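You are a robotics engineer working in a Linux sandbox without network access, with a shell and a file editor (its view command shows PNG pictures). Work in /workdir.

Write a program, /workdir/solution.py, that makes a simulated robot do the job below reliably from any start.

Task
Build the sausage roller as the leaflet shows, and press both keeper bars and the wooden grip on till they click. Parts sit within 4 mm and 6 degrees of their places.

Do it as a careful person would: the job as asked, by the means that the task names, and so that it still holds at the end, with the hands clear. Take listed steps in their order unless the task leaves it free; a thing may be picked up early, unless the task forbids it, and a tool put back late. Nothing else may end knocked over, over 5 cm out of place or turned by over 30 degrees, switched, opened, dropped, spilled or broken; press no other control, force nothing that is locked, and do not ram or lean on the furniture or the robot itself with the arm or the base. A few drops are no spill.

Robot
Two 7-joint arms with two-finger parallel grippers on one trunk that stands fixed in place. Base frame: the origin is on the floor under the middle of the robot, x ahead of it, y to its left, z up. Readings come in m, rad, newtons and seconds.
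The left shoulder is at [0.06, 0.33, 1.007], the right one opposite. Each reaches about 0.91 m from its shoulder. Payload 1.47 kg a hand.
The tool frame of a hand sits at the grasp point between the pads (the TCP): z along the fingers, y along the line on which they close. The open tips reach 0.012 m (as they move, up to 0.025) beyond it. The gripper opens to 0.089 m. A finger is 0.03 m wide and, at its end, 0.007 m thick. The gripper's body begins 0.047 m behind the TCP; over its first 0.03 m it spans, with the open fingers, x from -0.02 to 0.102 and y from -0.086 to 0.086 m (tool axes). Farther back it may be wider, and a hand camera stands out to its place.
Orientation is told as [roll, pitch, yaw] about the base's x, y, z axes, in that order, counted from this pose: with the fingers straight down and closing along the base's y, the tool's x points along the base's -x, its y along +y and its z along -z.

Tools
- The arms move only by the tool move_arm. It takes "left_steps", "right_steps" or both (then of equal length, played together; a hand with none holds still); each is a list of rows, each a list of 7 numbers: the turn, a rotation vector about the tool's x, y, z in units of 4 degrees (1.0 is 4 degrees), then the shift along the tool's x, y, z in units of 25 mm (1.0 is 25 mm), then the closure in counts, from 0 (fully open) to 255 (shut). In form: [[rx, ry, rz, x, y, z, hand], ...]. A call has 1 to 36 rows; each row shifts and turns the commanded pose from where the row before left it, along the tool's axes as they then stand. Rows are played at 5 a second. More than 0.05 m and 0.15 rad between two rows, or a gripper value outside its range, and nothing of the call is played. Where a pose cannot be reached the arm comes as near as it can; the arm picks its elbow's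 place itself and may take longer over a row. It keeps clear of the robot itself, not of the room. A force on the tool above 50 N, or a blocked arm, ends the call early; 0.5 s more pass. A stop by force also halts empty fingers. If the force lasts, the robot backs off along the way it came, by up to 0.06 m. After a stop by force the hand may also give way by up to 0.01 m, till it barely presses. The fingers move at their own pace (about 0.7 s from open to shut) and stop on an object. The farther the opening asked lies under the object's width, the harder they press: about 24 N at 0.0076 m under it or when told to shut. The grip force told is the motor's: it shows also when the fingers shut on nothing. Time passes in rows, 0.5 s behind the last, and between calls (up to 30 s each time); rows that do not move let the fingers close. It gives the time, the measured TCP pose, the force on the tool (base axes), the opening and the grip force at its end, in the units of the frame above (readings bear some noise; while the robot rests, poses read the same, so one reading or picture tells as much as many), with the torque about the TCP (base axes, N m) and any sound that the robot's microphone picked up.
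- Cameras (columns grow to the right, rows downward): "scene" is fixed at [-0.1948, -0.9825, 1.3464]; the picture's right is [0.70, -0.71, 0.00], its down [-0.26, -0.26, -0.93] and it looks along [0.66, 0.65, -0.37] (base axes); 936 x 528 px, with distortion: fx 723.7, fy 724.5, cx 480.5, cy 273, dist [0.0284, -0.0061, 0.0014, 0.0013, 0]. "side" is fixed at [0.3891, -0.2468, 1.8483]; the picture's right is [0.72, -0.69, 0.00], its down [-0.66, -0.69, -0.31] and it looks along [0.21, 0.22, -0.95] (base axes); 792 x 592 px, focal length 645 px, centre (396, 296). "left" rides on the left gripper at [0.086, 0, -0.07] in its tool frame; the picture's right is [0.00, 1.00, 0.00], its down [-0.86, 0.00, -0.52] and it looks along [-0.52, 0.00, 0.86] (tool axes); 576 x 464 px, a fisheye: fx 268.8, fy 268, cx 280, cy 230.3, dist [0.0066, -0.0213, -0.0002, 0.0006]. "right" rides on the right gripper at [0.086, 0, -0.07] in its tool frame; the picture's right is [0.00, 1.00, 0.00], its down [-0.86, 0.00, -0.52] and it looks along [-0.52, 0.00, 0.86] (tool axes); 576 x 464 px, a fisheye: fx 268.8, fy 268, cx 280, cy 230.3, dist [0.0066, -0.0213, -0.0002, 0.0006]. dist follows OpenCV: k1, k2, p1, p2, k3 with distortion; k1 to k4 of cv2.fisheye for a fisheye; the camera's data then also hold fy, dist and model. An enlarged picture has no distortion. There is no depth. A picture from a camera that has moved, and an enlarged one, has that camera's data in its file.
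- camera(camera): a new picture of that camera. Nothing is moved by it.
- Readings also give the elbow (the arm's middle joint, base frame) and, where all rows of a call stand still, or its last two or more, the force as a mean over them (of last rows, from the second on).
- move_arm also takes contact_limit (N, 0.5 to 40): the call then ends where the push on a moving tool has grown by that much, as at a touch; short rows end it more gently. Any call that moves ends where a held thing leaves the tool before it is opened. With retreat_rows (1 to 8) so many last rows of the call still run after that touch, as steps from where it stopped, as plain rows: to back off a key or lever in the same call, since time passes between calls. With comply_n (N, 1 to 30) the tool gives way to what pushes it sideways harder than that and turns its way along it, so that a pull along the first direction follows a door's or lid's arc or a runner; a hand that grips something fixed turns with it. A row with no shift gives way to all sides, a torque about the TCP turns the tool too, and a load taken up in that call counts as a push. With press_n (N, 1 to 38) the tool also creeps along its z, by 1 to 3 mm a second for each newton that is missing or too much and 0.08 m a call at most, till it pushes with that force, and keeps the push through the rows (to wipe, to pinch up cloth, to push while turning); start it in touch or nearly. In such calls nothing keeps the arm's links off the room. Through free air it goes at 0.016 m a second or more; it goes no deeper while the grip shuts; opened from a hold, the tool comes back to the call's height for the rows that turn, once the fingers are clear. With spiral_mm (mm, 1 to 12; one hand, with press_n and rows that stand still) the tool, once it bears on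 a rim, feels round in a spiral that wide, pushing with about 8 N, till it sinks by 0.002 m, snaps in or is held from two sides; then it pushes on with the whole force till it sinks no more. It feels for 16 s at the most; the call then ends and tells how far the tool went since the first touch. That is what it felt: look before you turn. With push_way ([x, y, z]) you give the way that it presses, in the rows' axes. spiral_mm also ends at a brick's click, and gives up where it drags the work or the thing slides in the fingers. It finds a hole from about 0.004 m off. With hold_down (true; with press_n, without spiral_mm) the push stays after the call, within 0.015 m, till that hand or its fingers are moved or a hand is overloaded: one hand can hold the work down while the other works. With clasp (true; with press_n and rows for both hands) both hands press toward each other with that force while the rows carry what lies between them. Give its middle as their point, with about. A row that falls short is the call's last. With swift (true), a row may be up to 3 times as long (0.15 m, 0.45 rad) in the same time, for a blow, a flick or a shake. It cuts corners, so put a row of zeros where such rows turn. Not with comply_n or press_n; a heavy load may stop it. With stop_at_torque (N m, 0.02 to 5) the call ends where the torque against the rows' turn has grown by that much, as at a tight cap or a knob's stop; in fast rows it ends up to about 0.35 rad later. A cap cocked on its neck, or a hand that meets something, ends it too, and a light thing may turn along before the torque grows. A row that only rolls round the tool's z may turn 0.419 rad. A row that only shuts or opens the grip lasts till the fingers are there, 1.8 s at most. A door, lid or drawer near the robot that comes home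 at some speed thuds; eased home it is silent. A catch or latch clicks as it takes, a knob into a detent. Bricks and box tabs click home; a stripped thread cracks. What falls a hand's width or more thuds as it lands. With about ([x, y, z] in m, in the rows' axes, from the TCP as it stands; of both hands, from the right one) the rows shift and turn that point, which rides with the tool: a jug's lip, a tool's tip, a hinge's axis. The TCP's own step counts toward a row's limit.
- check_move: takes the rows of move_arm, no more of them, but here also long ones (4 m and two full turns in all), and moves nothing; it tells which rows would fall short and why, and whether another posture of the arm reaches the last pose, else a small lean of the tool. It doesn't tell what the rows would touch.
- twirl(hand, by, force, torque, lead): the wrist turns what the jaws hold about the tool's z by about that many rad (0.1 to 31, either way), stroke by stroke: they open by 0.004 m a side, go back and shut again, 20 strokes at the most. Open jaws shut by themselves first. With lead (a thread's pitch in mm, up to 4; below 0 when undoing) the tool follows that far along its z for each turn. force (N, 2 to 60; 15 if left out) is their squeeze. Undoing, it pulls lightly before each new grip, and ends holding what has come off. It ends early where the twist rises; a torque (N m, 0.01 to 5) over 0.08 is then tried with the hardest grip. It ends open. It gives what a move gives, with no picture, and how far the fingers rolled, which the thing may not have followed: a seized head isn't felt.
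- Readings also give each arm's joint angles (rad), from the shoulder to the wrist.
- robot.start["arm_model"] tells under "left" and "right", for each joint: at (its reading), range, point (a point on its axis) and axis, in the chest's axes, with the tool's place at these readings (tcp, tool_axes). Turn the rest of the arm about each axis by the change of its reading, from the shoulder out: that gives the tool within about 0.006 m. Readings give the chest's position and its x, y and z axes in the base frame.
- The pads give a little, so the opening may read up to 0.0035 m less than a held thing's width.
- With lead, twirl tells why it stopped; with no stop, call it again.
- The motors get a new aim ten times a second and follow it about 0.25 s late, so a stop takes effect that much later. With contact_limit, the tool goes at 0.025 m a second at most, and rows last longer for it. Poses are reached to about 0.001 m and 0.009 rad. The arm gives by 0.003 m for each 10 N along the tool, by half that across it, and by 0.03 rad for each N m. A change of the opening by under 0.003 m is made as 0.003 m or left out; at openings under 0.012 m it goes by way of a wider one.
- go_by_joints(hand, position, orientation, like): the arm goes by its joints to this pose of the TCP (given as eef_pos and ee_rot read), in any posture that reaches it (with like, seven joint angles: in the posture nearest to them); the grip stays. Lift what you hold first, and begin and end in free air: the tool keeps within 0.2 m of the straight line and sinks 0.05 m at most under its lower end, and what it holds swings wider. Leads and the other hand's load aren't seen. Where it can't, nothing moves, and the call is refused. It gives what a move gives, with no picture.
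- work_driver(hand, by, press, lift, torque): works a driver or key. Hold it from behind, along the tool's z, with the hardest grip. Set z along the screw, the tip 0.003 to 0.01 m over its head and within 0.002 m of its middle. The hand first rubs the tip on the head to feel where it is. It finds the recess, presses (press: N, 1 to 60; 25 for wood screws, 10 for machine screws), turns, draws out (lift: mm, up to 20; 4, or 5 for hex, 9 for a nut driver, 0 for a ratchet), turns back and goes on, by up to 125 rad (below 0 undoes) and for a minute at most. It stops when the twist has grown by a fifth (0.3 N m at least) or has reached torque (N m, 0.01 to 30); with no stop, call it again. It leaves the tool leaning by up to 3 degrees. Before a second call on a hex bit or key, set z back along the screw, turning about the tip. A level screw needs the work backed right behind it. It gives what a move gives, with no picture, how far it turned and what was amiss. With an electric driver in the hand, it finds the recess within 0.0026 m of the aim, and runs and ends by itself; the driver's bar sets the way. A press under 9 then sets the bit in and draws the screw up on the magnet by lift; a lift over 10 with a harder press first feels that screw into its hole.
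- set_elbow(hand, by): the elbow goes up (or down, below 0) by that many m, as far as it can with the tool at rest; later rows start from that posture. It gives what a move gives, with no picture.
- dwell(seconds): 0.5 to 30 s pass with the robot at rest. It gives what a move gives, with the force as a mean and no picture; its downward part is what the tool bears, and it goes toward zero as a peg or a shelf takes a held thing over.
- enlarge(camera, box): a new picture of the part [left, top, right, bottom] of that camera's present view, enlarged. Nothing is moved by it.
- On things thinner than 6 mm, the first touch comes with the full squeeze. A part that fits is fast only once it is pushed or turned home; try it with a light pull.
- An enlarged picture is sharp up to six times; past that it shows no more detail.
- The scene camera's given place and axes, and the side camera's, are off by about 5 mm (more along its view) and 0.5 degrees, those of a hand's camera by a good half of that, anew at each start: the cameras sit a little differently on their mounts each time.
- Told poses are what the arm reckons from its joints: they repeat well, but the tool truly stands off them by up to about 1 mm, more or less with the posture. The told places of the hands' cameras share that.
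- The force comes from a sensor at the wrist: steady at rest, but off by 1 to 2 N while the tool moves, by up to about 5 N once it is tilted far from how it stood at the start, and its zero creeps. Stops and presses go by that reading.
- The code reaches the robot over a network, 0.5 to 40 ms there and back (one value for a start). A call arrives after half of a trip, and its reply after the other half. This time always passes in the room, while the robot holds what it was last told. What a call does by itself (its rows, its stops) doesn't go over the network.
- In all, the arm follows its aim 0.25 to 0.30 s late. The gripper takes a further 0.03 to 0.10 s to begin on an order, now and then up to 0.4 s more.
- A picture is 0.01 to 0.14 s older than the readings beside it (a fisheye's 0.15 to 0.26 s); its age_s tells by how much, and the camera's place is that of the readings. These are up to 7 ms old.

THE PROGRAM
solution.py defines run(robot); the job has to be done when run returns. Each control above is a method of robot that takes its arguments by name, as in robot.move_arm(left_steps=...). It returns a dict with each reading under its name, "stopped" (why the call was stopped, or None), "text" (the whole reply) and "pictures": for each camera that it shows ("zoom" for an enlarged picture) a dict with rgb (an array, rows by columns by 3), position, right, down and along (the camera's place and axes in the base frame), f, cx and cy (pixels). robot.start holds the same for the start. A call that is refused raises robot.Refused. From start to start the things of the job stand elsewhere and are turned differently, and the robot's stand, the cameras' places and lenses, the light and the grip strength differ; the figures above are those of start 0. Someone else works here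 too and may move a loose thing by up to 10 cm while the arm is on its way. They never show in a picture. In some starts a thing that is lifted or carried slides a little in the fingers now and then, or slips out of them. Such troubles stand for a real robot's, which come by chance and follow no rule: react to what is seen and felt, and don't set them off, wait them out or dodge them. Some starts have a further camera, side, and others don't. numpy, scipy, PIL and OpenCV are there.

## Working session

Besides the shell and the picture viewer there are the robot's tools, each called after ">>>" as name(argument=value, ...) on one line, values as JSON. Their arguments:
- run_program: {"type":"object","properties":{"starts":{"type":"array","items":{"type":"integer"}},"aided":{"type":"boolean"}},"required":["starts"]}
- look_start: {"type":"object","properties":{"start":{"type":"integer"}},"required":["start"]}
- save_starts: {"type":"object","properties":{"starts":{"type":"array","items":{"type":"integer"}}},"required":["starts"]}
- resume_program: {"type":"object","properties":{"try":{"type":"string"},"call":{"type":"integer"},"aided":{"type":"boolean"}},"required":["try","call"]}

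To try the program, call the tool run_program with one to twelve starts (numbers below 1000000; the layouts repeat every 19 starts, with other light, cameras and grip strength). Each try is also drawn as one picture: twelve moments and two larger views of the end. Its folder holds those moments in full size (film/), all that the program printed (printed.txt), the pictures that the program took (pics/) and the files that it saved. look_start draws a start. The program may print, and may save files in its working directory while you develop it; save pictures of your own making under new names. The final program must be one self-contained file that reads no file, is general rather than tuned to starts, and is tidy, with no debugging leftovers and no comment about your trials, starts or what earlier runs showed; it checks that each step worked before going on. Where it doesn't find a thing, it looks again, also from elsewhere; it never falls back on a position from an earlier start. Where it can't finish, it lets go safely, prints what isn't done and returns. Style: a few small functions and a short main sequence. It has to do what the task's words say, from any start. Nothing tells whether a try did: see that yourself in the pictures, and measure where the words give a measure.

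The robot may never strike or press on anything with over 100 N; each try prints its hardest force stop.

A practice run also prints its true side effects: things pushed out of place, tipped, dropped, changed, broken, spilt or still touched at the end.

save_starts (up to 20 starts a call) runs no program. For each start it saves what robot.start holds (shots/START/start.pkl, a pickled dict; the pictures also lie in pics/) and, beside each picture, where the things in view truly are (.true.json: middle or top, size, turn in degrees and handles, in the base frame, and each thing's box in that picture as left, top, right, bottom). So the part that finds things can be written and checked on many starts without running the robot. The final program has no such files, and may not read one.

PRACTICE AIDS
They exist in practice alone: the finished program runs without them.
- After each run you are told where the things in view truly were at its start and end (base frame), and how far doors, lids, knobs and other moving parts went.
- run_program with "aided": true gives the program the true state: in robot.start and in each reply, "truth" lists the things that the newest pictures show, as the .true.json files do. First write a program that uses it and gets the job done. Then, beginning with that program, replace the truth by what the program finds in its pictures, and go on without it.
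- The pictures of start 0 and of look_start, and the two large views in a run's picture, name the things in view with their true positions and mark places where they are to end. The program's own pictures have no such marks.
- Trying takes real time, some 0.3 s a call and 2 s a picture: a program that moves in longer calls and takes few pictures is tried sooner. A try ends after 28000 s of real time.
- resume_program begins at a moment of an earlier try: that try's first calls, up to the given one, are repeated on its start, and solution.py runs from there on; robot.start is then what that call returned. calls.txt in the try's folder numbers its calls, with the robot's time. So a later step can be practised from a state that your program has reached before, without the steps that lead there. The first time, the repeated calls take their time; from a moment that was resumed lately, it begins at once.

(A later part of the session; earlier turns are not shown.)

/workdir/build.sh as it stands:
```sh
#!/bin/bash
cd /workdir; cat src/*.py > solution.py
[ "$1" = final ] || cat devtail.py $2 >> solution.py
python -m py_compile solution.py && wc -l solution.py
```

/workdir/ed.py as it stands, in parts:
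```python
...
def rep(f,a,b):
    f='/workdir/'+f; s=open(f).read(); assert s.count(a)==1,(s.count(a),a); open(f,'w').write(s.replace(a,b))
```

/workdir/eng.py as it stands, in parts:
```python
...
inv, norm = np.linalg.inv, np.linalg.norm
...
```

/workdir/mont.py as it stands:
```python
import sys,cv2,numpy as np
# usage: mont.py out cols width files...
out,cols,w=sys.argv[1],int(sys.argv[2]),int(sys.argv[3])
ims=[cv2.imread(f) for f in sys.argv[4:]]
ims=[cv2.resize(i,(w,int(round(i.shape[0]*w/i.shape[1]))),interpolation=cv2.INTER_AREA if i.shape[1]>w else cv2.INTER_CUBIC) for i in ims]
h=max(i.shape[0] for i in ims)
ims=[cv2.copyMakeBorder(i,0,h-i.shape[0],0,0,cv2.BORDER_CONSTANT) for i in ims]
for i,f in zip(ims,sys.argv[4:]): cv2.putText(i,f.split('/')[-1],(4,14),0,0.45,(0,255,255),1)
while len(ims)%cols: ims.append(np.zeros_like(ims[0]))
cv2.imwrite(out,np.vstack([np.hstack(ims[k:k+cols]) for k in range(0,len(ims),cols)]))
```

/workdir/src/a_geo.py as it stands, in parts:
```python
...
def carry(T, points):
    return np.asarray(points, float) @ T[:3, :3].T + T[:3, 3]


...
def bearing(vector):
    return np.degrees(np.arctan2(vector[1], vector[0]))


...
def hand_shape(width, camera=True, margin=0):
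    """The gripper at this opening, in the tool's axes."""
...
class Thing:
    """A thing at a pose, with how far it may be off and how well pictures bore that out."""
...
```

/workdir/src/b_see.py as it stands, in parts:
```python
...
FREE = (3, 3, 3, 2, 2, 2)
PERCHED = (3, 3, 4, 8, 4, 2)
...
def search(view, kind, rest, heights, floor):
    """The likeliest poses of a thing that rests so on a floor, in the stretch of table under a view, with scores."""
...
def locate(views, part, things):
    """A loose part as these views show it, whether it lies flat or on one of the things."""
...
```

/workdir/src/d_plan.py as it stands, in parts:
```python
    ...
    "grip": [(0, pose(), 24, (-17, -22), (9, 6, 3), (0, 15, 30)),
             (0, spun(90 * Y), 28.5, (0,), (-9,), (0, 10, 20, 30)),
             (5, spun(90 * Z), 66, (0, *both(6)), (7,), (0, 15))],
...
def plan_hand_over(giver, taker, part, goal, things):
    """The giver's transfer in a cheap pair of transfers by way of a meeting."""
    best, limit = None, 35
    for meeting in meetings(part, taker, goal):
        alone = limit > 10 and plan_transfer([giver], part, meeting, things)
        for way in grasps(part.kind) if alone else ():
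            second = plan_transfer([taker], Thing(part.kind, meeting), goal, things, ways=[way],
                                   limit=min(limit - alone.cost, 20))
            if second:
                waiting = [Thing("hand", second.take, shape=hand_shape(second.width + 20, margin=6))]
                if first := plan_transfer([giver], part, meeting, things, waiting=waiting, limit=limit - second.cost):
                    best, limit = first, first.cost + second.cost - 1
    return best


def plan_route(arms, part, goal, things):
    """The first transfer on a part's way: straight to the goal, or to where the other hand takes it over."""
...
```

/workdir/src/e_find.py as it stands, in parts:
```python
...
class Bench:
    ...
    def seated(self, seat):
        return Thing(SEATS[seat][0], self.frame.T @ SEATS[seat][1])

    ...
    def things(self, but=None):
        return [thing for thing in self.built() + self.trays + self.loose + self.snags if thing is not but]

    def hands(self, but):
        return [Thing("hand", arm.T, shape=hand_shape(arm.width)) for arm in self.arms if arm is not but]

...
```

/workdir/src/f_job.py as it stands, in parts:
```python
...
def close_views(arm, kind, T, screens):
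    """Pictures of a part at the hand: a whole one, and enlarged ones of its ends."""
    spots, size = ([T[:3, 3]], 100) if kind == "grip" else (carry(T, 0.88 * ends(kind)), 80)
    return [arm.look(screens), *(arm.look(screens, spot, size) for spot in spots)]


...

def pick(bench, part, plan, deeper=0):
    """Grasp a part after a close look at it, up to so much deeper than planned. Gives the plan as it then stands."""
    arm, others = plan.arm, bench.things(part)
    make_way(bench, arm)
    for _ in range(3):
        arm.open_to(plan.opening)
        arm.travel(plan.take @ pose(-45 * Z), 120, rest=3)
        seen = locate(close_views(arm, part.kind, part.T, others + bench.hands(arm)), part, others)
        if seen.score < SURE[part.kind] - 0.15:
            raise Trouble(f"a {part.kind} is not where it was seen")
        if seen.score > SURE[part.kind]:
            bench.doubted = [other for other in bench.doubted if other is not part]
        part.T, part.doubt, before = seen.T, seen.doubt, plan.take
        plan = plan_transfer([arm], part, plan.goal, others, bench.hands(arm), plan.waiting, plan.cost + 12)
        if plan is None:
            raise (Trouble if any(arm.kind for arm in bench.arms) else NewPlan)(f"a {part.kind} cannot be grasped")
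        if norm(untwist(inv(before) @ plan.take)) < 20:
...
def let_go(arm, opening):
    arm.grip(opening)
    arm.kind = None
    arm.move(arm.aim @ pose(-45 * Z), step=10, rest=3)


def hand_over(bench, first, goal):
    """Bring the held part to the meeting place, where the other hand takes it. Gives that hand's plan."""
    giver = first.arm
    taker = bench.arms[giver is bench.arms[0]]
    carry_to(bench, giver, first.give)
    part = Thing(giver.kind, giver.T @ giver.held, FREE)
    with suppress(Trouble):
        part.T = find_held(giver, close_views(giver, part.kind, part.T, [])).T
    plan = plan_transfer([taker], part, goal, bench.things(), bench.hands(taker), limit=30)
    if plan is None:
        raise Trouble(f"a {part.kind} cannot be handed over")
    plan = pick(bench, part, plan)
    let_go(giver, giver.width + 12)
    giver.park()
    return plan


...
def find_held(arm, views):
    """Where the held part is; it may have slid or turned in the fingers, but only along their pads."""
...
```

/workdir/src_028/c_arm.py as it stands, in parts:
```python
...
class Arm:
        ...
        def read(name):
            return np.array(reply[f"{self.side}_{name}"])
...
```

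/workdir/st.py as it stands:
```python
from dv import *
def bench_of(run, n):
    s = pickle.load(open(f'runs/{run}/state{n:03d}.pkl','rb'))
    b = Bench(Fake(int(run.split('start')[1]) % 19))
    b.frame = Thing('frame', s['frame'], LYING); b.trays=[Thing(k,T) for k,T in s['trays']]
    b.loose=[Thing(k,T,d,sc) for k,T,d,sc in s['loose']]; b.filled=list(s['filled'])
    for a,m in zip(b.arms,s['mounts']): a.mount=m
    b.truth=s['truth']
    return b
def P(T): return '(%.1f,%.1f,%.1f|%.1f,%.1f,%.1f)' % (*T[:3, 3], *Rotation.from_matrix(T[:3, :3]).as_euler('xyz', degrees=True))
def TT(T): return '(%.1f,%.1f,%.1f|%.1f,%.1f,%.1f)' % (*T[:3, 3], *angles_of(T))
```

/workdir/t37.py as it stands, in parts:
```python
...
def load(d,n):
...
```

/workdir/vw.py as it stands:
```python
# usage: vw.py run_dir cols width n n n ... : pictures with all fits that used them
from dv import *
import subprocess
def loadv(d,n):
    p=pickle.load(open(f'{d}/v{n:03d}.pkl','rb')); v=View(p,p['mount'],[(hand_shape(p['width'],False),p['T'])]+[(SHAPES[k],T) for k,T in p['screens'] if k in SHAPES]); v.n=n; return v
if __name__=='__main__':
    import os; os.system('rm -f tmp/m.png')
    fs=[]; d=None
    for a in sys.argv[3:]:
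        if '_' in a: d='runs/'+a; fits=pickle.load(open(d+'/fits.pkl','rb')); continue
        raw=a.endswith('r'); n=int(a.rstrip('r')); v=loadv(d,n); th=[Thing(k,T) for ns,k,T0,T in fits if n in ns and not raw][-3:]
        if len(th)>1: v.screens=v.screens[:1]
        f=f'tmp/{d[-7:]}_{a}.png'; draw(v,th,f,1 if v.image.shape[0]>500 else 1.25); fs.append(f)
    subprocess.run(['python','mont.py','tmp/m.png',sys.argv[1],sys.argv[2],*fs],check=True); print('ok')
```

View /workdir/tmp/m.png

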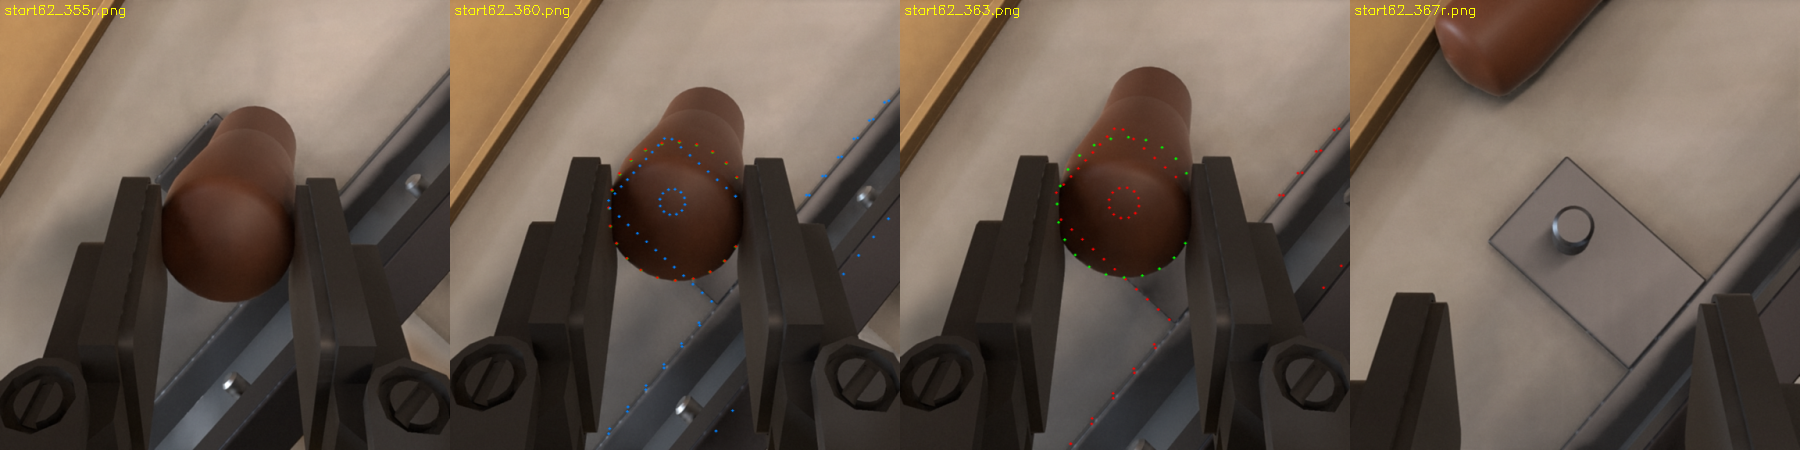

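```bash
cd /workdir; export OMP_NUM_THREADS=1; awk '/HAND_OVER #348/,/TROUBLE/' runs/028_start65/log.txt | cut -c1-150 | sed 's/ q[-0-9,]*//' | (head -12; echo ...; tail -4); grep -B12 "HAND_OVER #348" runs/028_start65/log.txt | cut -c1-150| sed 's/ q[-0-9,]*//'; echo; awk '/HAND_OVER #334/,/TROUBLE/' runs/028_start71/log.txt | cut -c1-150 | sed 's/ q[-0-9,]*//' | grep -v -E "^    (fit .* grip|evidence)" | head -40;  python - <<'EOF'
import pickle,os
for r,ns in ((65,range(340,356)),(71,range(330,372))):
  for n in ns:
    try: print(r,n,[(t['centre'],t['yaw'],t['tilt']) for t in pickle.load(open(f'runs/028_start{r}/v{n}.pkl','rb'))['truth'] if 'grip' in t['name']])
    except Exception as e: pass
EOF
```

```text
HAND_OVER #348
  #349 t598 l n4 (518.7,183.6,790.0|2.4,0.1,-177.6) w66.0 F[ 0.  -0.2 -0.5] conta8   
  #350 t601 l n10 (640.8,191.1,858.8|45.1,0.0,-179.9) w66.0 F[ 2.6 -0.8 -1.6]    
  #351 t602 l n4 (639.8,191.7,857.7|45.0,0.0,-179.8) w66.0 F[ 2.6 -1.1 -1.5] conta8   
    fit [352, 353] grip (638.8,182.6,850.2|-1.8,-46.3,-87.7) moved [ 1.07 -0.59  0.07 -0.19 -1.33  1.47] 0.82
    fit [352, 353] grip (638.8,182.6,850.1|-2.0,-46.8,-86.8) moved [ 0.02 -0.04 -0.05  0.41 -0.52  0.55] 0.81
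    evidence 0.80
TROUBLE a grip cannot be handed over
...
  #340 t544 l n10 (658.5,40.8,828.6|0.1,24.2,179.0) w0.0 F[-0.3  0.2  0.5] conta3 stopped in row 10 (left hand): TOUCH  
    short 2.3
  #341 t546 l n8 (658.3,40.5,827.3|0.3,24.2,179.1) w0.0 F[-4.2  2.  24.2] press24 push_[-0.4095858142021089, -0.001824541971183
  #342 t548 l n11 (654.5,42.7,852.4|-0.4,23.4,178.8) w0.0 F[0.  0.  0.1]    
INSTALL grip #342
PICK grip(518.0,182.6,753.0|-0.3,-2.7,-86.6) #342
  #343 t582 l n12 (512.5,184.8,809.1|2.6,4.6,-176.4) w81.3 F[ 0.  -0.1  0.1]    
    locate [344, 345] grip (518.9,183.4,753.3|-0.0,-2.4,-87.4) from (518.0,182.6,753.0|-0.3,-2.7,-86.6) 0.78 
  #346 t592 l n4 (519.4,184.9,795.1|2.4,0.1,-177.6) w81.3 F[-0.1 -0.4 -0.4] conta8   
  #347 t596 l n14 (519.4,183.9,765.1|2.4,0.1,-177.6) w81.3 F[ 0.1 -0.5 -0.3] conta5   
    short 0.3
  #348 t597 l n2 (519.3,183.9,765.1|2.4,0.1,-177.6) w66.0 F[ 0.3 -0.2  0.1]    
HAND_OVER #348

HAND_OVER #334
  #335 t512 l n4 (667.6,252.7,794.5|0.7,-2.6,158.9) w24.8 F[-0.4 -0.6 -0.3] conta8   
  #336 t517 l n24 (638.9,22.3,848.3|0.0,-45.1,-90.2) w24.8 F[-0.4 -0.3  0. ]    
  #337 t519 l n4 (639.6,23.3,848.0|0.0,-45.1,-90.2) w24.8 F[-0.3 -0.3 -0.2] conta8   
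PICK grip(640.3,1.2,850.3|-0.5,-44.7,-89.5) #339
  #340 t524 r n21 (641.1,-29.4,929.0|0.7,-15.3,89.9) w43.2 F[ 0.5  0.3 -0.4]    
    locate [341, 342] grip (641.2,-2.8,850.6|0.9,-51.3,-91.8) from (640.3,1.2,850.3|-0.5,-44.7,-89.5) 0.79 
  #343 t530 r n4 (640.4,-21.0,918.0|-0.8,-8.8,89.1) w43.6 F[ 0.5  0.6 -0.3] conta8   
  #344 t533 r n14 (640.4,-17.0,888.0|-0.5,-8.4,89.0) w43.2 F[ 0.4  0.6 -0.3] conta5   
    short -0.1
  #345 t535 r n2 (640.3,-17.2,888.0|-0.4,-8.4,88.9) w27.6 F[-1.4  1.   0. ]    
LET_GO 36.8 #345
  #346 t536 l n2 (639.7,23.2,848.2|-0.2,-45.0,-90.1) w36.4 F[-0.3 -0.3  0. ]    
  #347 t538 l n8 (638.9,54.8,880.4|-0.2,-45.0,-90.1) w36.4 F[-0.3 -0.5  0.1]    
  #348 t539 l n1 (639.5,55.3,890.1|-0.2,-45.0,-90.1) w36.4 F[-0.5 -0.3  0.3]    
  #349 t544 l n25 (571.1,349.7,980.0|0.1,24.9,180.0) w88.8 F[-0.5 -0.6  0. ]    
  #350 t546 r n4 (640.3,-17.2,913.3|-0.5,-8.4,88.8) w27.6 F[ 0.5  0.8 -0.7] conta8   
  #351 t551 r n24 (692.1,156.6,901.0|0.1,29.9,-142.7) w27.6 F[ 0.5  0.7 -0.7]    
  #352 t554 r n8 (692.0,156.4,853.1|-0.4,29.7,-143.0) w27.6 F[ 0.5  0.9 -0.6] conta8   
ALIGN grip #352
    fit [353, 354] frame (707.8,34.7,740.3|-0.0,0.0,92.6) moved [ 0.56 -1.19  0.27 -0.02  0.03  0.19] 0.78
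    astray 4.4 6.2
  #355 t556 r n4 (690.7,157.8,846.1|1.4,33.5,-140.4) w27.6 F[ 0.4  0.8 -0.4] conta8   
    fit [356, 357] frame (707.6,34.6,740.1|-0.0,-0.0,92.7) moved [-0.13  0.19  0.09 -0.01 -0.04  0.17] 0.74
    astray 1.5 -0.5
  #358 t557 r n3 (690.3,157.4,846.2|2.5,35.0,-138.8) w27.6 F[ 0.3  0.7 -0.7] conta8   
    fit [359, 360] frame (708.0,34.5,740.0|0.0,-0.0,92.6) moved [-0.09 -0.35 -0.02  0.01 -0.03 -0.14] 0.74
    astray 1.9 0.3
  #361 t559 r n3 (690.7,156.6,846.2|2.7,36.6,-138.7) w27.6 F[ 0.4  1.  -0.5] conta8   
    fit [362, 363] frame (708.0,34.6,740.0|-0.0,-0.0,92.6) moved [ 0.11 -0.03  0.03 -0.01 -0.01 -0.05] 0.72
    astray 2.0 -0.1
  #364 t560 r n3 (689.8,156.9,845.7|3.0,38.1,-138.6) w27.6 F[ 0.3  1.  -0.6] conta8   
  #365 t562 r n13 (690.3,157.1,843.5|2.9,38.1,-138.6) w27.6 F[0.4 1.  0. ] conta6 stopped in row 5 (right hand): TOUCH  
    short 26.2
  #366 t564 r n5 (690.4,156.7,851.2|3.0,38.1,-138.6) w27.6 F[ 0.1  0.9 -0.7]    
ALIGN grip #366
    fit [367, 368] frame (707.9,34.8,740.0|-0.0,0.0,92.6) moved [ 0.25  0.12 -0.04 -0.03  0.04  0.01] 0.72
    astray 2.0 5.7
  #369 t565 r n3 (689.1,157.0,845.3|2.3,40.0,-139.4) w27.6 F[ 0.2  0.8 -0.7] conta8   
  #370 t566 r n3 (690.4,156.2,845.2|2.4,40.0,-139.4) w27.6 F[ 0.4  0.7 -0.7] conta8   
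65 344 [([0.519, 0.184, 0.753], 172.0, 86)]
65 345 [([0.519, 0.184, 0.753], 172.0, 86)]
65 352 [([0.639, 0.183, 0.85], 111.0, 45)]
65 353 [([0.639, 0.183, 0.85], 111.0, 45)]
71 330 [([0.651, 0.259, 0.758], -63.0, 87)]
71 331 [([0.651, 0.259, 0.758], -63.0, 87)]
71 338 [([0.639, 0.002, 0.85], 87.0, 45)]
71 339 [([0.639, 0.002, 0.85], 87.0, 45)]
71 341 [([0.639, 0.002, 0.85], 87.0, 45)]
71 342 [([0.639, 0.002, 0.85], 87.0, 45)]
71 353 [([0.697, 0.161, 0.811], -144.0, 7)]
71 354 [([0.697, 0.161, 0.811], -144.0, 7)]
71 356 [([0.699, 0.164, 0.804], -143.0, 4)]
71 357 [([0.699, 0.164, 0.804], -143.0, 4)]
71 359 [([0.699, 0.163, 0.805], -142.0, 4)]
71 360 [([0.699, 0.163, 0.805], -142.0, 4)]
71 362 [([0.701, 0.163, 0.805], -142.0, 4)]
71 363 [([0.701, 0.163, 0.805], -142.0, 4)]
71 367 [([0.701, 0.164, 0.81], -142.0, 4)]
71 368 [([0.701, 0.164, 0.81], -142.0, 4)]
```

```bash
cd /workdir; export OMP_NUM_THREADS=1; cat > t66.py <<'EOF'
# hand-over: taker's locate with and without the giver's views
from vw import *
import re,os
rows=[]
for d in sorted(glob.glob('runs/02[3-8]_start*')):
    if not os.path.exists(d+'/fits.pkl'): continue
    L=open(d+'/log.txt').read().split('\n'); fits=pickle.load(open(d+'/fits.pkl','rb'))
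    for i,l in enumerate(L):
        if l.startswith('HAND_OVER'):
            g=None
            for l2 in L[i+1:i+400]:
                if l2.startswith('TROUBLE') and 'not seen' not in l2: break
                m=re.match(r'    fit (\[[^\]]*\])',l2)
                if m: g=eval(m[1])
                m=re.match(r'    locate (\[[^\]]*\]) (\w+)',l2)
                if m and g:
                    ns=eval(m[1]); k=m[2]; T0,T1=[(a,b) for n,kk,a,b in fits if n==ns and kk==k][-1]
                    tv=[loadv(d,n) for n in ns]; gv=[loadv(d,n) for n in g]
                    for v in tv: v.screens.append((hand_shape(gv[0].data['width']),gv[0].data['T']))
                    name={'grip':'wooden','rail':'side rail','bar':'keeper'}[k]
                    tr=min([t for t in tv[0].data['truth'] if name in t['name']],key=lambda t:norm(np.array(t['centre'])*1000-T0[:3,3])); c=np.array(tr['centre'])*1000
                    r=locate(tv+gv,Thing(k,T0,FREE),[])
                    ax=2 if k!='grip' else 0
                    def e(T): return '%s %4.0f|%4.0f'%(np.round(T[:3,3]-c,1),np.degrees(np.arccos(T[2,ax]))-tr['tilt'],bearing(T[:,0]))
                    print(d[5:],k,'giver',e(T0),' taker',e(T1),' both',e(r.T),'%.2f'%r.score,'P'*(r.doubt==PERCHED),flush=True)
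                    rows.append([norm(T[:3,3]-c) for T in (T0,T1,r.T)])
                    break
print(np.mean(rows,0),np.max(rows,0))
EOF
python t66.py
```

```text
023_start38 grip giver [-1.4 -0.3  0.4]   -2| -90  taker [-0.3 -1.   0.1]   -2| -90  both [-1.1 -0.7 -0.5]   -1| -90 0.62 
023_start39 bar giver [-5.5  0.2  0.6]    0| 179  taker [-0.7  0.7 -2.5]    3| 180  both [ 0.6 -1.6 -0.7]    0| 180 0.83 
023_start39 bar giver [-3.8 -0.9  0.4]  -91|   0  taker [ 0.7  0.2 -2.7]  -89|   0  both [-0.5 -1.9 -0.8]  -90|   0 0.78 
023_start41 bar giver [-5.1  0.7  0.7]    0|  -1  taker [-6.1  1.5 -1.5]    3|  -0  both [-1.9 -0.  -0.1]    1|   0 0.73 
023_start41 bar giver [-1.2 -1.1 -0.5]    1| 177  taker [ 0.9  1.1 -2.1]    4| 177  both [-1.7 -1.1 -0.3]    0| 178 0.76 
023_start41 bar giver [-14.2   0.9  -1.5]   90| 180  taker [-2.8  2.1 -2.4]   93| 180  both [-19.4   0.7  -1.6]   89|-180 0.37 
023_start41 bar giver [3.1 0.5 0. ]  -91|  -1  taker [-2.4 -0.5 -0.7]  -94|  -1  both [-0.4  0.2  0.5]  -92|  -0 0.89 
023_start41 bar giver [-4.  -0.3 -0.3]   -1|-180  taker [-5.4  1.1 -1.7]    2|-180  both [-1.4 -0.5 -0.4]   -1|-179 0.88 
023_start41 bar giver [-2.5  0.6 -0.4]   -0|   1  taker [-2.1 -0.3  0.1]    2|   0  both [-0.3  0.2  0.1]   -1|   1 0.76 
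023_start41 grip giver [-0.6  0.9  0. ]   -1| -90  taker [-0.8 -2.3  0.6]   -0| -89  both [-0.6  0.7 -0.5]   -0| -90 0.72 
023_start42 bar giver [-4.6 -1.3  0.1]   -0|  -1  taker [-2.7 -0.9 -1.1]   -2|  -0  both [-1.1 -1.7 -0.2]   -1|  -0 0.76 
023_start42 bar giver [-8.1 -0.5 -1.7]    0|  -0  taker [-0.7 -0.9 -1.6]   -2|   0  both [-2.2 -0.3 -1.7]    1|  -0 0.91 
023_start42 bar giver [ 0.8 -0.5 -1.3]    0|  -1  taker [-2.3 -0.5 -0.6]   -3|  -2  both [ 0.2 -1.  -0.6]   -1|  -2 0.77 
023_start42 bar giver [ 0.9  0.3 -0.4]  -90|-180  taker [-1.7 -3.4 -2.5]  -89| 179  both [ 0.2 -0.5  0.4]  -91|-180 0.90 
023_start42 bar giver [-1.4 -1.6 -0.6]    0|   0  taker [-1.   1.2 -1.3]    4|   0  both [-0.8 -0.8  0.1]    1|  -0 0.95 
023_start42 bar giver [-6.1  0.8 -0.1]    0|-179  taker [15.1 -2.6 -2.9]   -3| 179  both [-0.4 -0.1  0.9]   -0|-179 0.89 
023_start42 bar giver [ 2.1 -1.3 -1.1]   -0|   0  taker [ 0.6 -0.3 -1.5]    3|   0  both [-0.1 -1.6 -1.1]   -2|   0 0.85 
023_start42 grip giver [ 0.  -0.3 -0.1]   -2| -90  taker [ 0.4 -0.9  0.1]   -2| -89  both [ 0.3 -0.6 -0.8]   -1| -90 0.78 
023_start43 bar giver [12.4  3.2 -5.3]    1|-179  taker [22.6 -0.4 -2.8]    5|-176  both [ 0.4  0.1 -0.7]   -1|-177 0.87 P
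023_start45 grip giver [ 0.1 -0.5 -0.2]    1| -94  taker [-0.6 -3.5  0.4]    1| -94  both [-0.1 -1.  -0.3]    1| -94 0.82 
023_start46 bar giver [-7.1  1.9  1. ]   -0|  -1  taker [-0.4  2.7 -3. ]    3|  -0  both [-0.1 -0.2 -0.7]    0|  -0 0.85 
023_start46 bar giver [-7.5  1.7  1.5]    0|  -1  taker [-7.   1.3 -1.3]    4|  -1  both [-0.  -0.6 -0.1]   -0|   0 0.87 
023_start46 bar giver [-1.6 -0.5 -0.6]    0|  -1  taker [ 0.5  0.2 -1.8]   -3|  -2  both [-1.   0.4 -1.3]   -0|  -1 0.76 
023_start47 bar giver [-24.3   2.4  -4. ]    0|  -2  taker [-1.3  0.  -1.2]   -0|  -1  both [ 1.3 -0.  -1.2]   -0|  -1 0.68 P
023_start47 bar giver [-1.4  1.  -1. ]   89|   0  taker [ 0.2  2.6 -2.7]   91|   1  both [ 0.1  0.9 -1.2]   90|   0 0.93 
023_start47 bar giver [-2.9  1.7  0.5]  -90| 180  taker [-3.2  0.3 -1.1]  -91| 180  both [-0.5  1.9  0.4]  -91| 180 0.88 
023_start47 bar giver [-0.8 -0.2  0.1]    0|   0  taker [-3.3  1.4 -2.2]    2|   0  both [ 0.1 -0.4 -0.5]    2|   0 0.94 
023_start47 bar giver [ 3.   1.  -0.5]    0|-179  taker [-0.3 -0.7 -2. ]   -1|-179  both [-0.3  1.  -0.4]   -1|-180 0.88 
023_start47 bar giver [-0.8  1.4  0.7]    2| 179  taker [-3.5  1.4 -1.2]    3| 180  both [-0.3  0.4 -0.3]    2| 180 0.70 
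023_start47 bar giver [-0.8  0.3 -1. ]  -86| 178  taker [ 5.6  0.9 -1.8]  -84| 178  both [-0.4  0.3 -1. ]  -85| 179 0.85 
024_start48 rail giver [-1.3  1.  -0. ]   -0| -90  taker [-0.1 -1.6  0.5]   -0| -90  both [-0.9  0.6 -1.1]   -0| -91 0.55 
024_start48 bar giver [-0.9  0.5 -3.4]    1| -90  taker [  0.2  17.1 -10.7]    4| -89  both [-0.6  4.3 -1.8]    2| -90 0.74 
024_start49 grip giver [-1.6  1.1  1.3]   -2| -90  taker [ 0.4 -1.8  0.8]   -2| -90  both [-1.5  1.4  2. ]   -3| -90 0.58 
024_start53 grip giver [ 0.1  0.3 -0.1]   -1| -90  taker [1.1 0.  0.8]   -2| -90  both [ 0.3  0.2 -0.4]   -1| -90 0.66 
024_start58 bar giver [-0.3 -1.8 -0.5]    0| 176  taker [ 0.8  0.7 -1.5]    5| 177  both [-0.4 -1.3 -0.2]    1| 177 0.91 
024_start58 bar giver [0.5 0.8 0.1]  -90|   2  taker [ 0.8 -1.9 -0.3]  -87|   2  both [ 0.5 -0.1  0.9]  -90|   2 0.76 
024_start58 bar giver [ 2.4 -1.8 -1.1]   -0|-180  taker [ 2.2  1.1 -2.3]   -1|-179  both [-0.4 -1.  -0.3]   -1|-180 0.67 
024_start58 bar giver [ 0.6  0.4 -0.1]    0|   2  taker [ 1.5 -2.9 -2.1]   -2|   2  both [ 0.7 -0.4  0.7]    0|   2 0.89 
024_start58 grip giver [ 1.2 -1.4  0.3]    1| -90  taker [ 1.7 -3.   2.4]   -1| -88  both [ 1.3 -0.9  0.5]    1| -90 0.75 
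026_start67 rail giver [ 0.1  1.3 -0.6]    1| -90  taker [ 1.5 -1.1 -1.2]    2| -90  both [ 0.7 -0.8 -2.1]    1| -90 0.65 
026_start67 bar giver [-1.  -0.2 -1.5]    1| -90  taker [ 0.4  1.2 -3.2]    0| -90  both [-0.8  4.3 -3.3]    2| -90 0.73 
027_start59 grip giver [0.6 0.3 0.7]    2| -90  taker [ 0.7 -0.2  0.2]   -1| -90  both [ 0.6 -0.2  0.4]   -1| -90 0.75 
027_start86 rail giver [ 0.1  0.6 -0.4]    0| -90  taker [ 1.3 -0.6 -0.3]    1| -90  both [ 0.8 -0.  -1.3]    0| -90 0.62 
027_start86 bar giver [-0.5  2.6  1.1]    0| -90  taker [0.6 1.6 0.2]    1| -90  both [0.2 2.5 3.3]    3| -90 0.79 
028_start57 grip giver [-2.3  2.1 -0.3]   -2| -90  taker [-0.4 -0.3 -0.2]   -1| -90  both [-1.6  1.2 -1.5]   -3| -93 0.61 
028_start60 grip giver [-1.   1.2 -0.7]   -1| -91  taker [ 0.8 -3.1  4.1]   -1| -89  both [-1.   1.  -1.3]   -1| -91 0.75 
028_start61 rail giver [-2.1 -0.6 -1.4]   -6|   0  taker [-3.2 -1.7 -3. ]   -6|   0  both [-3.1 -0.6 -1.3]   -1|   0 0.71 
028_start62 grip giver [ 1.4 -2.   0.6]    1| -90  taker [-2.8 -5.5  5.1]    3| -78  both [ 1.  -3.5 -0.1]   -2| -89 0.72 
028_start62 grip giver [ 0.7 -1.3  0.4]    1| -90  taker [-3.6 -3.   3.5]    1| -84  both [ 0.7 -1.2  0.5]    2| -91 0.74 
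028_start63 grip giver [-0.8  0.5  0. ]   -2| -91  taker [ 0.2 -0.5 -0.6]   -2| -91  both [-0.6  0.2 -0.7]   -1| -90 0.65 
028_start64 grip giver [ 1.2 -0.9  0.2]    1| -90  taker [ 1.6 -2.3  1.8]    1| -93  both [ 1.1 -1.   0.1]    1| -91 0.71 
028_start65 grip giver [0.  0.2 0.1]   -2| -90  taker [ 2.2 -2.   1.4]   -1| -89  both [0.1 0.2 0.1]   -2| -90 0.64 
028_start66 grip giver [-1.   0.7 -0.3]   -2| -90  taker [ 0.5 -0.2  0.1]   -2| -90  both [-0.9  0.5 -0.6]   -2| -90 0.58 
028_start69 grip giver [-0.2  0.2 -1. ]   -2| -90  taker [-0.1 -0.4 -0.4]   -2| -90  both [-0.1  0.  -1.4]   -1| -90 0.79 
028_start70 grip giver [0.2 0.8 0.4]    1| -90  taker [ 0.5 -4.6  4.5]   -1| -86  both [0.1 0.1 0.2]    1| -90 0.73 
028_start71 grip giver [ 1.3 -0.8  0.3]    0| -89  taker [ 2.2 -4.8  0.6]   -6| -92  both [ 1.3 -0.   0.3]    0| -90 0.72 
028_start74 grip giver [ 0.1 -2.7 -1.4]   -2| -91  taker [-0.  -0.5  0.3]   -1| -91  both [ 0.  -0.3 -0.8]   -1| -91 0.68 
[3.24 3.95 1.91] [24.75 22.82 19.52]
```

```bash
cd /workdir; export OMP_NUM_THREADS=1; cat > p.py <<'EOF'
from ed import *
rep('src/f_job.py','def pick(bench, part, plan, deeper=0):','def pick(bench, part, plan, deeper=0, other_views=()):')
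rep('src/f_job.py','''        seen = locate(close_views(arm, part.kind, part.T, others + bench.hands(arm)), part, others)
''','''        seen = locate([*close_views(arm, part.kind, part.T, others + bench.hands(arm)), *other_views], part, others)
''')
rep('src/f_job.py','''    with suppress(Trouble):
        part.T = find_held(giver, close_views(giver, part.kind, part.T, [])).T
''','''    views = close_views(giver, part.kind, part.T, [])
    with suppress(Trouble):
        part.T = find_held(giver, views).T
''')
rep('src/f_job.py','''    plan = pick(bench, part, plan)
    let_go(giver''','''    plan = pick(bench, part, plan, other_views=views)
    let_go(giver''')
rep('src/d_plan.py','28.5, (0,), (-9,),','28.5, (0,), (-5, -7, -9),')
rep('src/d_plan.py','waiting = [Thing("hand", second.take, shape=hand_shape(second.width + 20, margin=6))]','waiting = [Thing("hand", second.take, shape=hand_shape(second.width + gap, margin=margin))\n                           for gap, margin in ((20, 6), (0, 3))]')
EOF
python p.py; cat > t67.py <<'EOF'
from st import *
import os
for d in sorted(glob.glob('runs/028_start*')):
    run=d[5:]; L=open(d+'/log.txt').read()
    import re
    m=re.search(r'INSTALL grip #(\d+)',L)
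    if not m: continue
    b=bench_of(run,int(m[1])); b.snags=[]
    p=[p for p in b.loose if p.kind=='grip'][0]; goal=b.seated(9).T
    t=time.time(); pl=plan_route(b.arms,p,goal,b.things(p)); dt=time.time()-t
    s=''
    if pl and pl.goal is not goal:
        g=inv(pl.goal)@pl.waiting[0].T; tip=carry(g,[[0,0,24.5]])[0]
        s='taker tip at %.1f lean %.0f; giver at %.0f w%d'%(tip[0],np.degrees(np.arccos(-g[0,2])),carry(inv(p.T)@pl.take,[[0,0,24.5]])[0][0],pl.width)
    print(run,P(p.T),pl and round(pl.cost,1),s,'%.0fs'%dt,flush=True)
EOF
python t67.py
```

```text
028_start57 (616.2,233.3,756.9|0.3,-3.3,-12.0) 5.2 taker tip at 5.0 lean 0; giver at -22 w24 4s
028_start60 (574.6,226.9,756.7|-0.3,-2.5,-153.0) 4.1 taker tip at 10.5 lean 20; giver at -22 w24 14s
028_start62 (603.5,204.1,756.8|0.3,-3.4,-59.9) 10.3 taker tip at 10.5 lean 20; giver at -22 w24 53s
028_start63 (754.3,195.9,752.7|0.3,-3.4,-4.7) 7.2 taker tip at 7.8 lean 10; giver at -17 w24 5s
028_start64 (713.6,259.0,757.3|0.0,-3.1,54.6) 9.0 taker tip at 10.5 lean 20; giver at -22 w24 36s
028_start65 (518.0,182.6,753.0|-0.3,-2.7,-86.6) 13.3 taker tip at 7.8 lean 10; giver at -17 w24 65s
028_start66 (724.2,203.0,756.9|0.3,-3.3,5.9) 10.2 taker tip at 7.8 lean 10; giver at -17 w24 12s
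028_start69 (748.6,175.9,756.7|0.3,-3.5,-21.4) 3.6 taker tip at 5.0 lean 0; giver at -22 w24 1s
028_start70 (662.5,227.8,756.7|-0.3,-2.8,159.2) 5.8 taker tip at 10.5 lean 20; giver at -22 w24 8s
028_start71 (652.1,257.7,756.8|0.3,-3.3,158.9) 8.5 taker tip at 13.0 lean 30; giver at -22 w24 22s
028_start74 (604.2,134.8,756.9|-0.3,-2.7,-174.9) 11.8 taker tip at 7.8 lean 10; giver at -22 w24 43s
```

```bash
cd /workdir; export OMP_NUM_THREADS=1; sed -i 's/^DROP = .*/DROP = {"rail": 0.65, "roller": 0.12, "bar": 0.25, "grip": 0.15}/' dev_drop.py; awk 'length>120' src/*.py; ./build.sh dev dev_drop.py
```

```text
1639 solution.py
```

>>> run_program(starts=[61,62,71], aided=true)

```text
start 61: the program ran to its end; ended at 1927 s after 799 calls; force stops 0; side effects: none; picture: runs/029_start61/film.png
truly, at the start (base frame, m): sausage roller frame middle [0.665, -0.051, 0.767], turned -94.0 degrees; notched side rail middle [0.668, 0.383, 0.764], turned -1.0 degrees; notched side rail middle [0.668, 0.338, 0.764], turned -1.0 degrees; steel roller middle [0.558, -0.352, 0.755], turned -84.0 degrees; steel roller middle [0.61, -0.346, 0.755], turned -84.0 degrees; steel roller middle [0.662, -0.34, 0.755], turned -84.0 degrees; steel roller middle [0.713, -0.334, 0.755], turned -84.0 degrees; steel roller middle [0.765, -0.328, 0.755], turned -84.0 degrees; black keeper bar middle [0.667, 0.293, 0.751], turned -91.0 degrees; black keeper bar middle [0.667, 0.248, 0.751], turned -91.0 degrees; wooden roller grip middle [0.703, 0.195, 0.758], turned 138.0 degrees; roller rail tray middle [0.667, 0.29, 0.751], turned -91.0 degrees; roller tray middle [0.662, -0.34, 0.747], turned -84.0 degrees
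truly, at the end (base frame, m): sausage roller frame middle [0.665, -0.051, 0.767], turned -94.0 degrees; notched side rail middle [0.661, -0.107, 0.765], turned -4.0 degrees; notched side rail middle [0.672, 0.056, 0.765], turned 176.0 degrees; steel roller middle [0.747, -0.031, 0.776], turned 86.0 degrees; steel roller middle [0.707, -0.027, 0.776], turned 86.0 degrees; steel roller middle [0.667, -0.025, 0.776], turned 86.0 degrees; steel roller middle [0.627, -0.022, 0.776], turned 86.0 degrees; steel roller middle [0.587, -0.02, 0.776], turned 86.0 degrees; black keeper bar middle [0.661, -0.107, 0.792], turned -94.0 degrees; black keeper bar middle [0.672, 0.056, 0.792], turned -94.0 degrees; wooden roller grip middle [0.658, -0.155, 0.779], turned -6.0 degrees; roller tray middle [0.659, -0.34, 0.747], turned -84.0 degrees; roller rail tray middle [0.667, 0.29, 0.751], turned -91.0 degrees
Looking again: INJECTED DROP of a rail
Looking again: the left arm did not arrive (stopped in row 7 (left hand): the held thing left the tool; the commanded pose is now the measured one)
Looking again: a rail is not where it was seen
Looking again: INJECTED DROP of a rail
Looking again: INJECTED DROP of a bar
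The sausage roller is built.
calls 799 cpu 1175

start 62: the program ran to its end; ended at 1031 s after 585 calls; force stops 0; side effects: none; picture: runs/029_start62/film.png
truly, at the start (base frame, m): sausage roller frame middle [0.714, 0.001, 0.767], turned 84.0 degrees; notched side rail middle [0.701, 0.389, 0.764], turned 4.0 degrees; notched side rail middle [0.704, 0.344, 0.764], turned 4.0 degrees; steel roller middle [0.607, -0.276, 0.755], turned -92.0 degrees; steel roller middle [0.659, -0.277, 0.755], turned -92.0 degrees; steel roller middle [0.711, -0.279, 0.755], turned -92.0 degrees; steel roller middle [0.763, -0.281, 0.755], turned -92.0 degrees; steel roller middle [0.815, -0.283, 0.755], turned -92.0 degrees; black keeper bar middle [0.707, 0.299, 0.751], turned -86.0 degrees; black keeper bar middle [0.71, 0.254, 0.751], turned -86.0 degrees; wooden roller grip middle [0.605, 0.206, 0.758], turned 33.0 degrees
truly, at the end (base frame, m): sausage roller frame middle [0.714, 0.001, 0.767], turned 84.0 degrees; notched side rail middle [0.703, -0.106, 0.765], turned -6.0 degrees; notched side rail middle [0.72, 0.057, 0.765], turned -6.0 degrees; steel roller middle [0.791, -0.033, 0.776], turned -96.0 degrees; steel roller middle [0.751, -0.029, 0.776], turned -96.0 degrees; steel roller middle [0.712, -0.024, 0.776], turned -96.0 degrees; steel roller middle [0.672, -0.019, 0.776], turned -96.0 degrees; steel roller middle [0.631, -0.016, 0.776], turned -96.0 degrees; black keeper bar middle [0.702, -0.106, 0.792], turned -96.0 degrees; black keeper bar middle [0.72, 0.057, 0.792], turned -96.0 degrees; wooden roller grip middle [0.725, 0.105, 0.779], turned -99.0 degrees; roller rail tray middle [0.707, 0.295, 0.751],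 turned -86.0 degrees; roller tray middle [0.712, -0.279, 0.747], turned -92.0 degrees; camp grill knob middle [0.72, 0.361, 0.603], turned -90.0 degrees; camp grill knob middle [0.72, 0.425, 0.603], turned -90.0 degrees; burner tube middle [0.723, -0.32, 0.597], turned -90.0 degrees
Looking again: INJECTED DROP of a rail
Looking again: INJECTED DROP of a rail
Looking again: a roller is not where it was seen
Looking again: INJECTED DROP of a grip
The sausage roller is built.
calls 585 cpu 484

start 71: the program ran to its end; ended at 2266 s after 1044 calls; force stops 0; side effects: none; picture: runs/029_start71/film.png
truly, at the start (base frame, m): sausage roller frame middle [0.704, 0.061, 0.767], turned 93.0 degrees; notched side rail middle [0.691, 0.443, 0.764], turned 0.0 degrees; notched side rail middle [0.691, 0.398, 0.764], turned 0.0 degrees; steel roller middle [0.604, -0.208, 0.755], turned -89.0 degrees; steel roller middle [0.656, -0.207, 0.755], turned -89.0 degrees; steel roller middle [0.708, -0.206, 0.755], turned -89.0 degrees; steel roller middle [0.76, -0.205, 0.755], turned -89.0 degrees; steel roller middle [0.812, -0.205, 0.755], turned -89.0 degrees; black keeper bar middle [0.69, 0.353, 0.751], turned -90.0 degrees; black keeper bar middle [0.69, 0.308, 0.751], turned -90.0 degrees; wooden roller grip middle [0.652, 0.259, 0.758], turned -21.0 degrees
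truly, at the end (base frame, m): sausage roller frame middle [0.704, 0.061, 0.767], turned 93.0 degrees; notched side rail middle [0.709, -0.047, 0.765], turned 2.0 degrees; notched side rail middle [0.702, 0.117, 0.765], turned 3.0 degrees; steel roller middle [0.785, 0.038, 0.776], turned -87.0 degrees; steel roller middle [0.746, 0.037, 0.776], turned -87.0 degrees; steel roller middle [0.706, 0.036, 0.776], turned -87.0 degrees; steel roller middle [0.665, 0.032, 0.776], turned 93.0 degrees; steel roller middle [0.626, 0.032, 0.776], turned -87.0 degrees; black keeper bar middle [0.702, 0.117, 0.792], turned -87.0 degrees; black keeper bar middle [0.709, -0.047, 0.792], turned -87.0 degrees; wooden roller grip middle [0.685, 0.055, 0.788], turned -178.0 degrees; roller rail tray middle [0.69, 0.35, 0.751], turned -90.0 degrees; roller tray middle [0.698, -0.219, 0.747], turned -86.0 degrees; small grease cup middle [0.72, 0.288, 0.607], turned -90.0 degrees; camp grill knob middle [0.72, 0.411, 0.603], turned -90.0 degrees; burner tube middle [0.723, -0.27, 0.597], turned -90.0 degrees
Looking again: INJECTED DROP of a rail
Looking again: INJECTED DROP of a rail
Looking again: INJECTED DROP of a roller
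Looking again: the held grip is not seen
Looking again: INJECTED DROP of a grip
Looking again: a grip is not where it was seen
Looking again: a grip is not where it was seen
Not fitted: grip.
calls 1044 cpu 1361
```

```bash
cd /workdir; export OMP_NUM_THREADS=1; python sm.py 029_start71 400; echo; python sm.py 029_start61 | head -70
```

```text
   PICK roller(693,-220,754|0,0,94) #413 T(694,-219,755|y-86 t2)
#450 INJECTED DROP of a roller
  #474 LOOSE 5 5
   PICK roller(700,-148,754|0,0,87) #477 T(697,-147,761|y-91 t146)
   PRESS_HOME bar(710,-47,791|0,0,-177) #579
   PRESS_HOME bar(703,116,791|0,0,-177) #657
   HAND_OVER #668
#718 the held grip is not seen
   SET_DOWN #722
  #737 LOOSE 9 1
   PICK grip(671,-408,752|0,-3,0) #739 T(670,-407,753|y-89 t86)
   HAND_OVER #745
   PICK grip(642,-200,850|0,-46,89) #750 T(640,-200,851|y-2 t46)
#765 INJECTED DROP of a grip
  #782 LOOSE 9 1 grip(684,55,789|-38,-11,-89)0.81P
   SHIFT grip(684,55,789|-38,-11,-89) #782
   SLIDE grip(684,55,789|-38,-11,-89) #782
   DRAG grip(684,55,789|-38,-11,-89) #782
  #809 LOOSE 9 1 grip(684,54,789|-8,-10,-89)0.72P
   SHIFT grip(684,54,789|-8,-10,-89) #809
   SLIDE grip(684,54,789|-8,-10,-89) #809
   DRAG grip(684,54,789|-8,-10,-89) #809
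  #833 LOOSE 9 1 grip(684,54,789|-7,-11,-89)0.66P
   SHIFT grip(684,54,789|-7,-11,-89) #833
   SLIDE grip(684,54,789|-7,-11,-89) #833
   DRAG grip(684,54,789|-7,-11,-89) #833
  #879 LOOSE 9 1 grip(686,53,790|24,-10,-87)0.61P
   SHIFT grip(686,53,790|24,-10,-87) #879
   PICK grip(686,53,790|24,-10,-87) #879 T(685,55,789|y-180 t84)
#880 a grip cannot be grasped
   SHIFT grip(683,55,789|49,-3,-81) #882
   SLIDE grip(683,55,789|49,-3,-81) #882
   DRAG grip(683,55,789|49,-3,-81) #882
  #946 LOOSE 9 1 grip(686,50,781|-88,-44,-98)0.67P
   PICK grip(686,50,781|-88,-44,-98) #946 T(685,55,788|y-178 t83)
#947 a grip cannot be grasped
   SHIFT grip(685,53,790|-102,-8,-88) #949
   SLIDE grip(685,53,790|-102,-8,-88) #949
   PICK grip(685,53,790|-102,-8,-88) #949 T(685,55,788|y-178 t83)
#950 a grip cannot be grasped
   SHIFT grip(684,54,789|-152,-4,-82) #952
   SLIDE grip(684,54,789|-152,-4,-82) #952
   DRAG grip(684,54,789|-152,-4,-82) #952
  #987 LOOSE 9 1 grip(626,29,917|12,23,-83)0.67P
   PICK grip(626,29,917|12,23,-83) #987 T(685,55,788|y-178 t83)
#988 a grip is not where it was seen
  #1010 LOOSE 9 1 grip(640,18,926|69,-17,-88)0.61P
   PICK grip(640,18,926|69,-17,-88) #1010 T(685,55,788|y-178 t83)
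#1011 a grip cannot be grasped
   PICK grip(645,24,924|-15,-5,-2) #1013 T(685,55,788|y-178 t83)
#1014 a grip is not where it was seen
  #1037 LOOSE 9 1 grip(636,40,954|-73,-63,-118)0.62P
   PICK grip(636,40,954|-73,-63,-118) #1037 T(685,55,788|y-178 t83)
#1038 a grip cannot be grasped

  #41 LOOSE 0 10
   PICK rail(665,337,763|0,0,179) #47 T(668,338,764|y-1 t0)
#57 INJECTED DROP of a rail
  #79 LOOSE 0 10 rail(666,382,762|0,0,179)0.86P roller(607,-345,752|-13,0,96)0.80P rail(665,123,758|-1,0,-1)0.82P
   PICK rail(665,123,758|-1,0,-1) #87 T(667,124,760|y-2 t0)
#96 the left arm did not arrive (stopped in row 7 (left hand): the held thing left the tool; the commanded
  #149 LOOSE 0 10 rail(664,262,770|139,3,176)0.89P rail(666,382,762|0,0,179)0.88P
   PICK rail(666,382,762|0,0,179) #149 T(668,383,764|y-1 t0)
   SHIFT rail(664,262,770|139,3,176) #175
   SLIDE rail(664,262,770|139,3,176) #175
   DRAG rail(664,262,770|139,3,176) #175
  #278 LOOSE 0 9 rail(540,279,773|28,9,94)0.56P
#279 a rail is not where it was seen
  #332 LOOSE 0 9 roller(608,-345,752|-13,0,96)0.79P rail(671,264,767|139,2,177)0.80P
   SHIFT rail(671,264,767|139,2,177) #332
   SLIDE rail(671,264,767|139,2,177) #332
   DRAG rail(671,264,767|139,2,177) #332
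  #408 LOOSE 0 9 rail(672,62,778|-24,-10,-177)0.84P
   PICK rail(672,62,778|-24,-10,-177) #408 T(674,61,779|y3 t27)
#419 INJECTED DROP of a rail
  #460 LOOSE 0 9
   PICK rail(668,114,742|90,0,179) #460 T(671,114,742|y-1 t90)
   HAND_OVER #467
   PICK rail(579,0,849|44,0,1) #473 T(581,0,851|y-179 t45)
   PRESS_HOME bar(660,-107,791|0,0,-3) #674
#689 INJECTED DROP of a bar
  #700 LOOSE 8 2
   PICK bar(671,107,747|0,0,178) #703 T(674,108,747|y-92 t0)
   PRESS_HOME bar(670,56,791|0,0,-3) #741
   HAND_OVER #752
   PRESS_HOME grip(656,-154,777|55,-90,-149) #786
```

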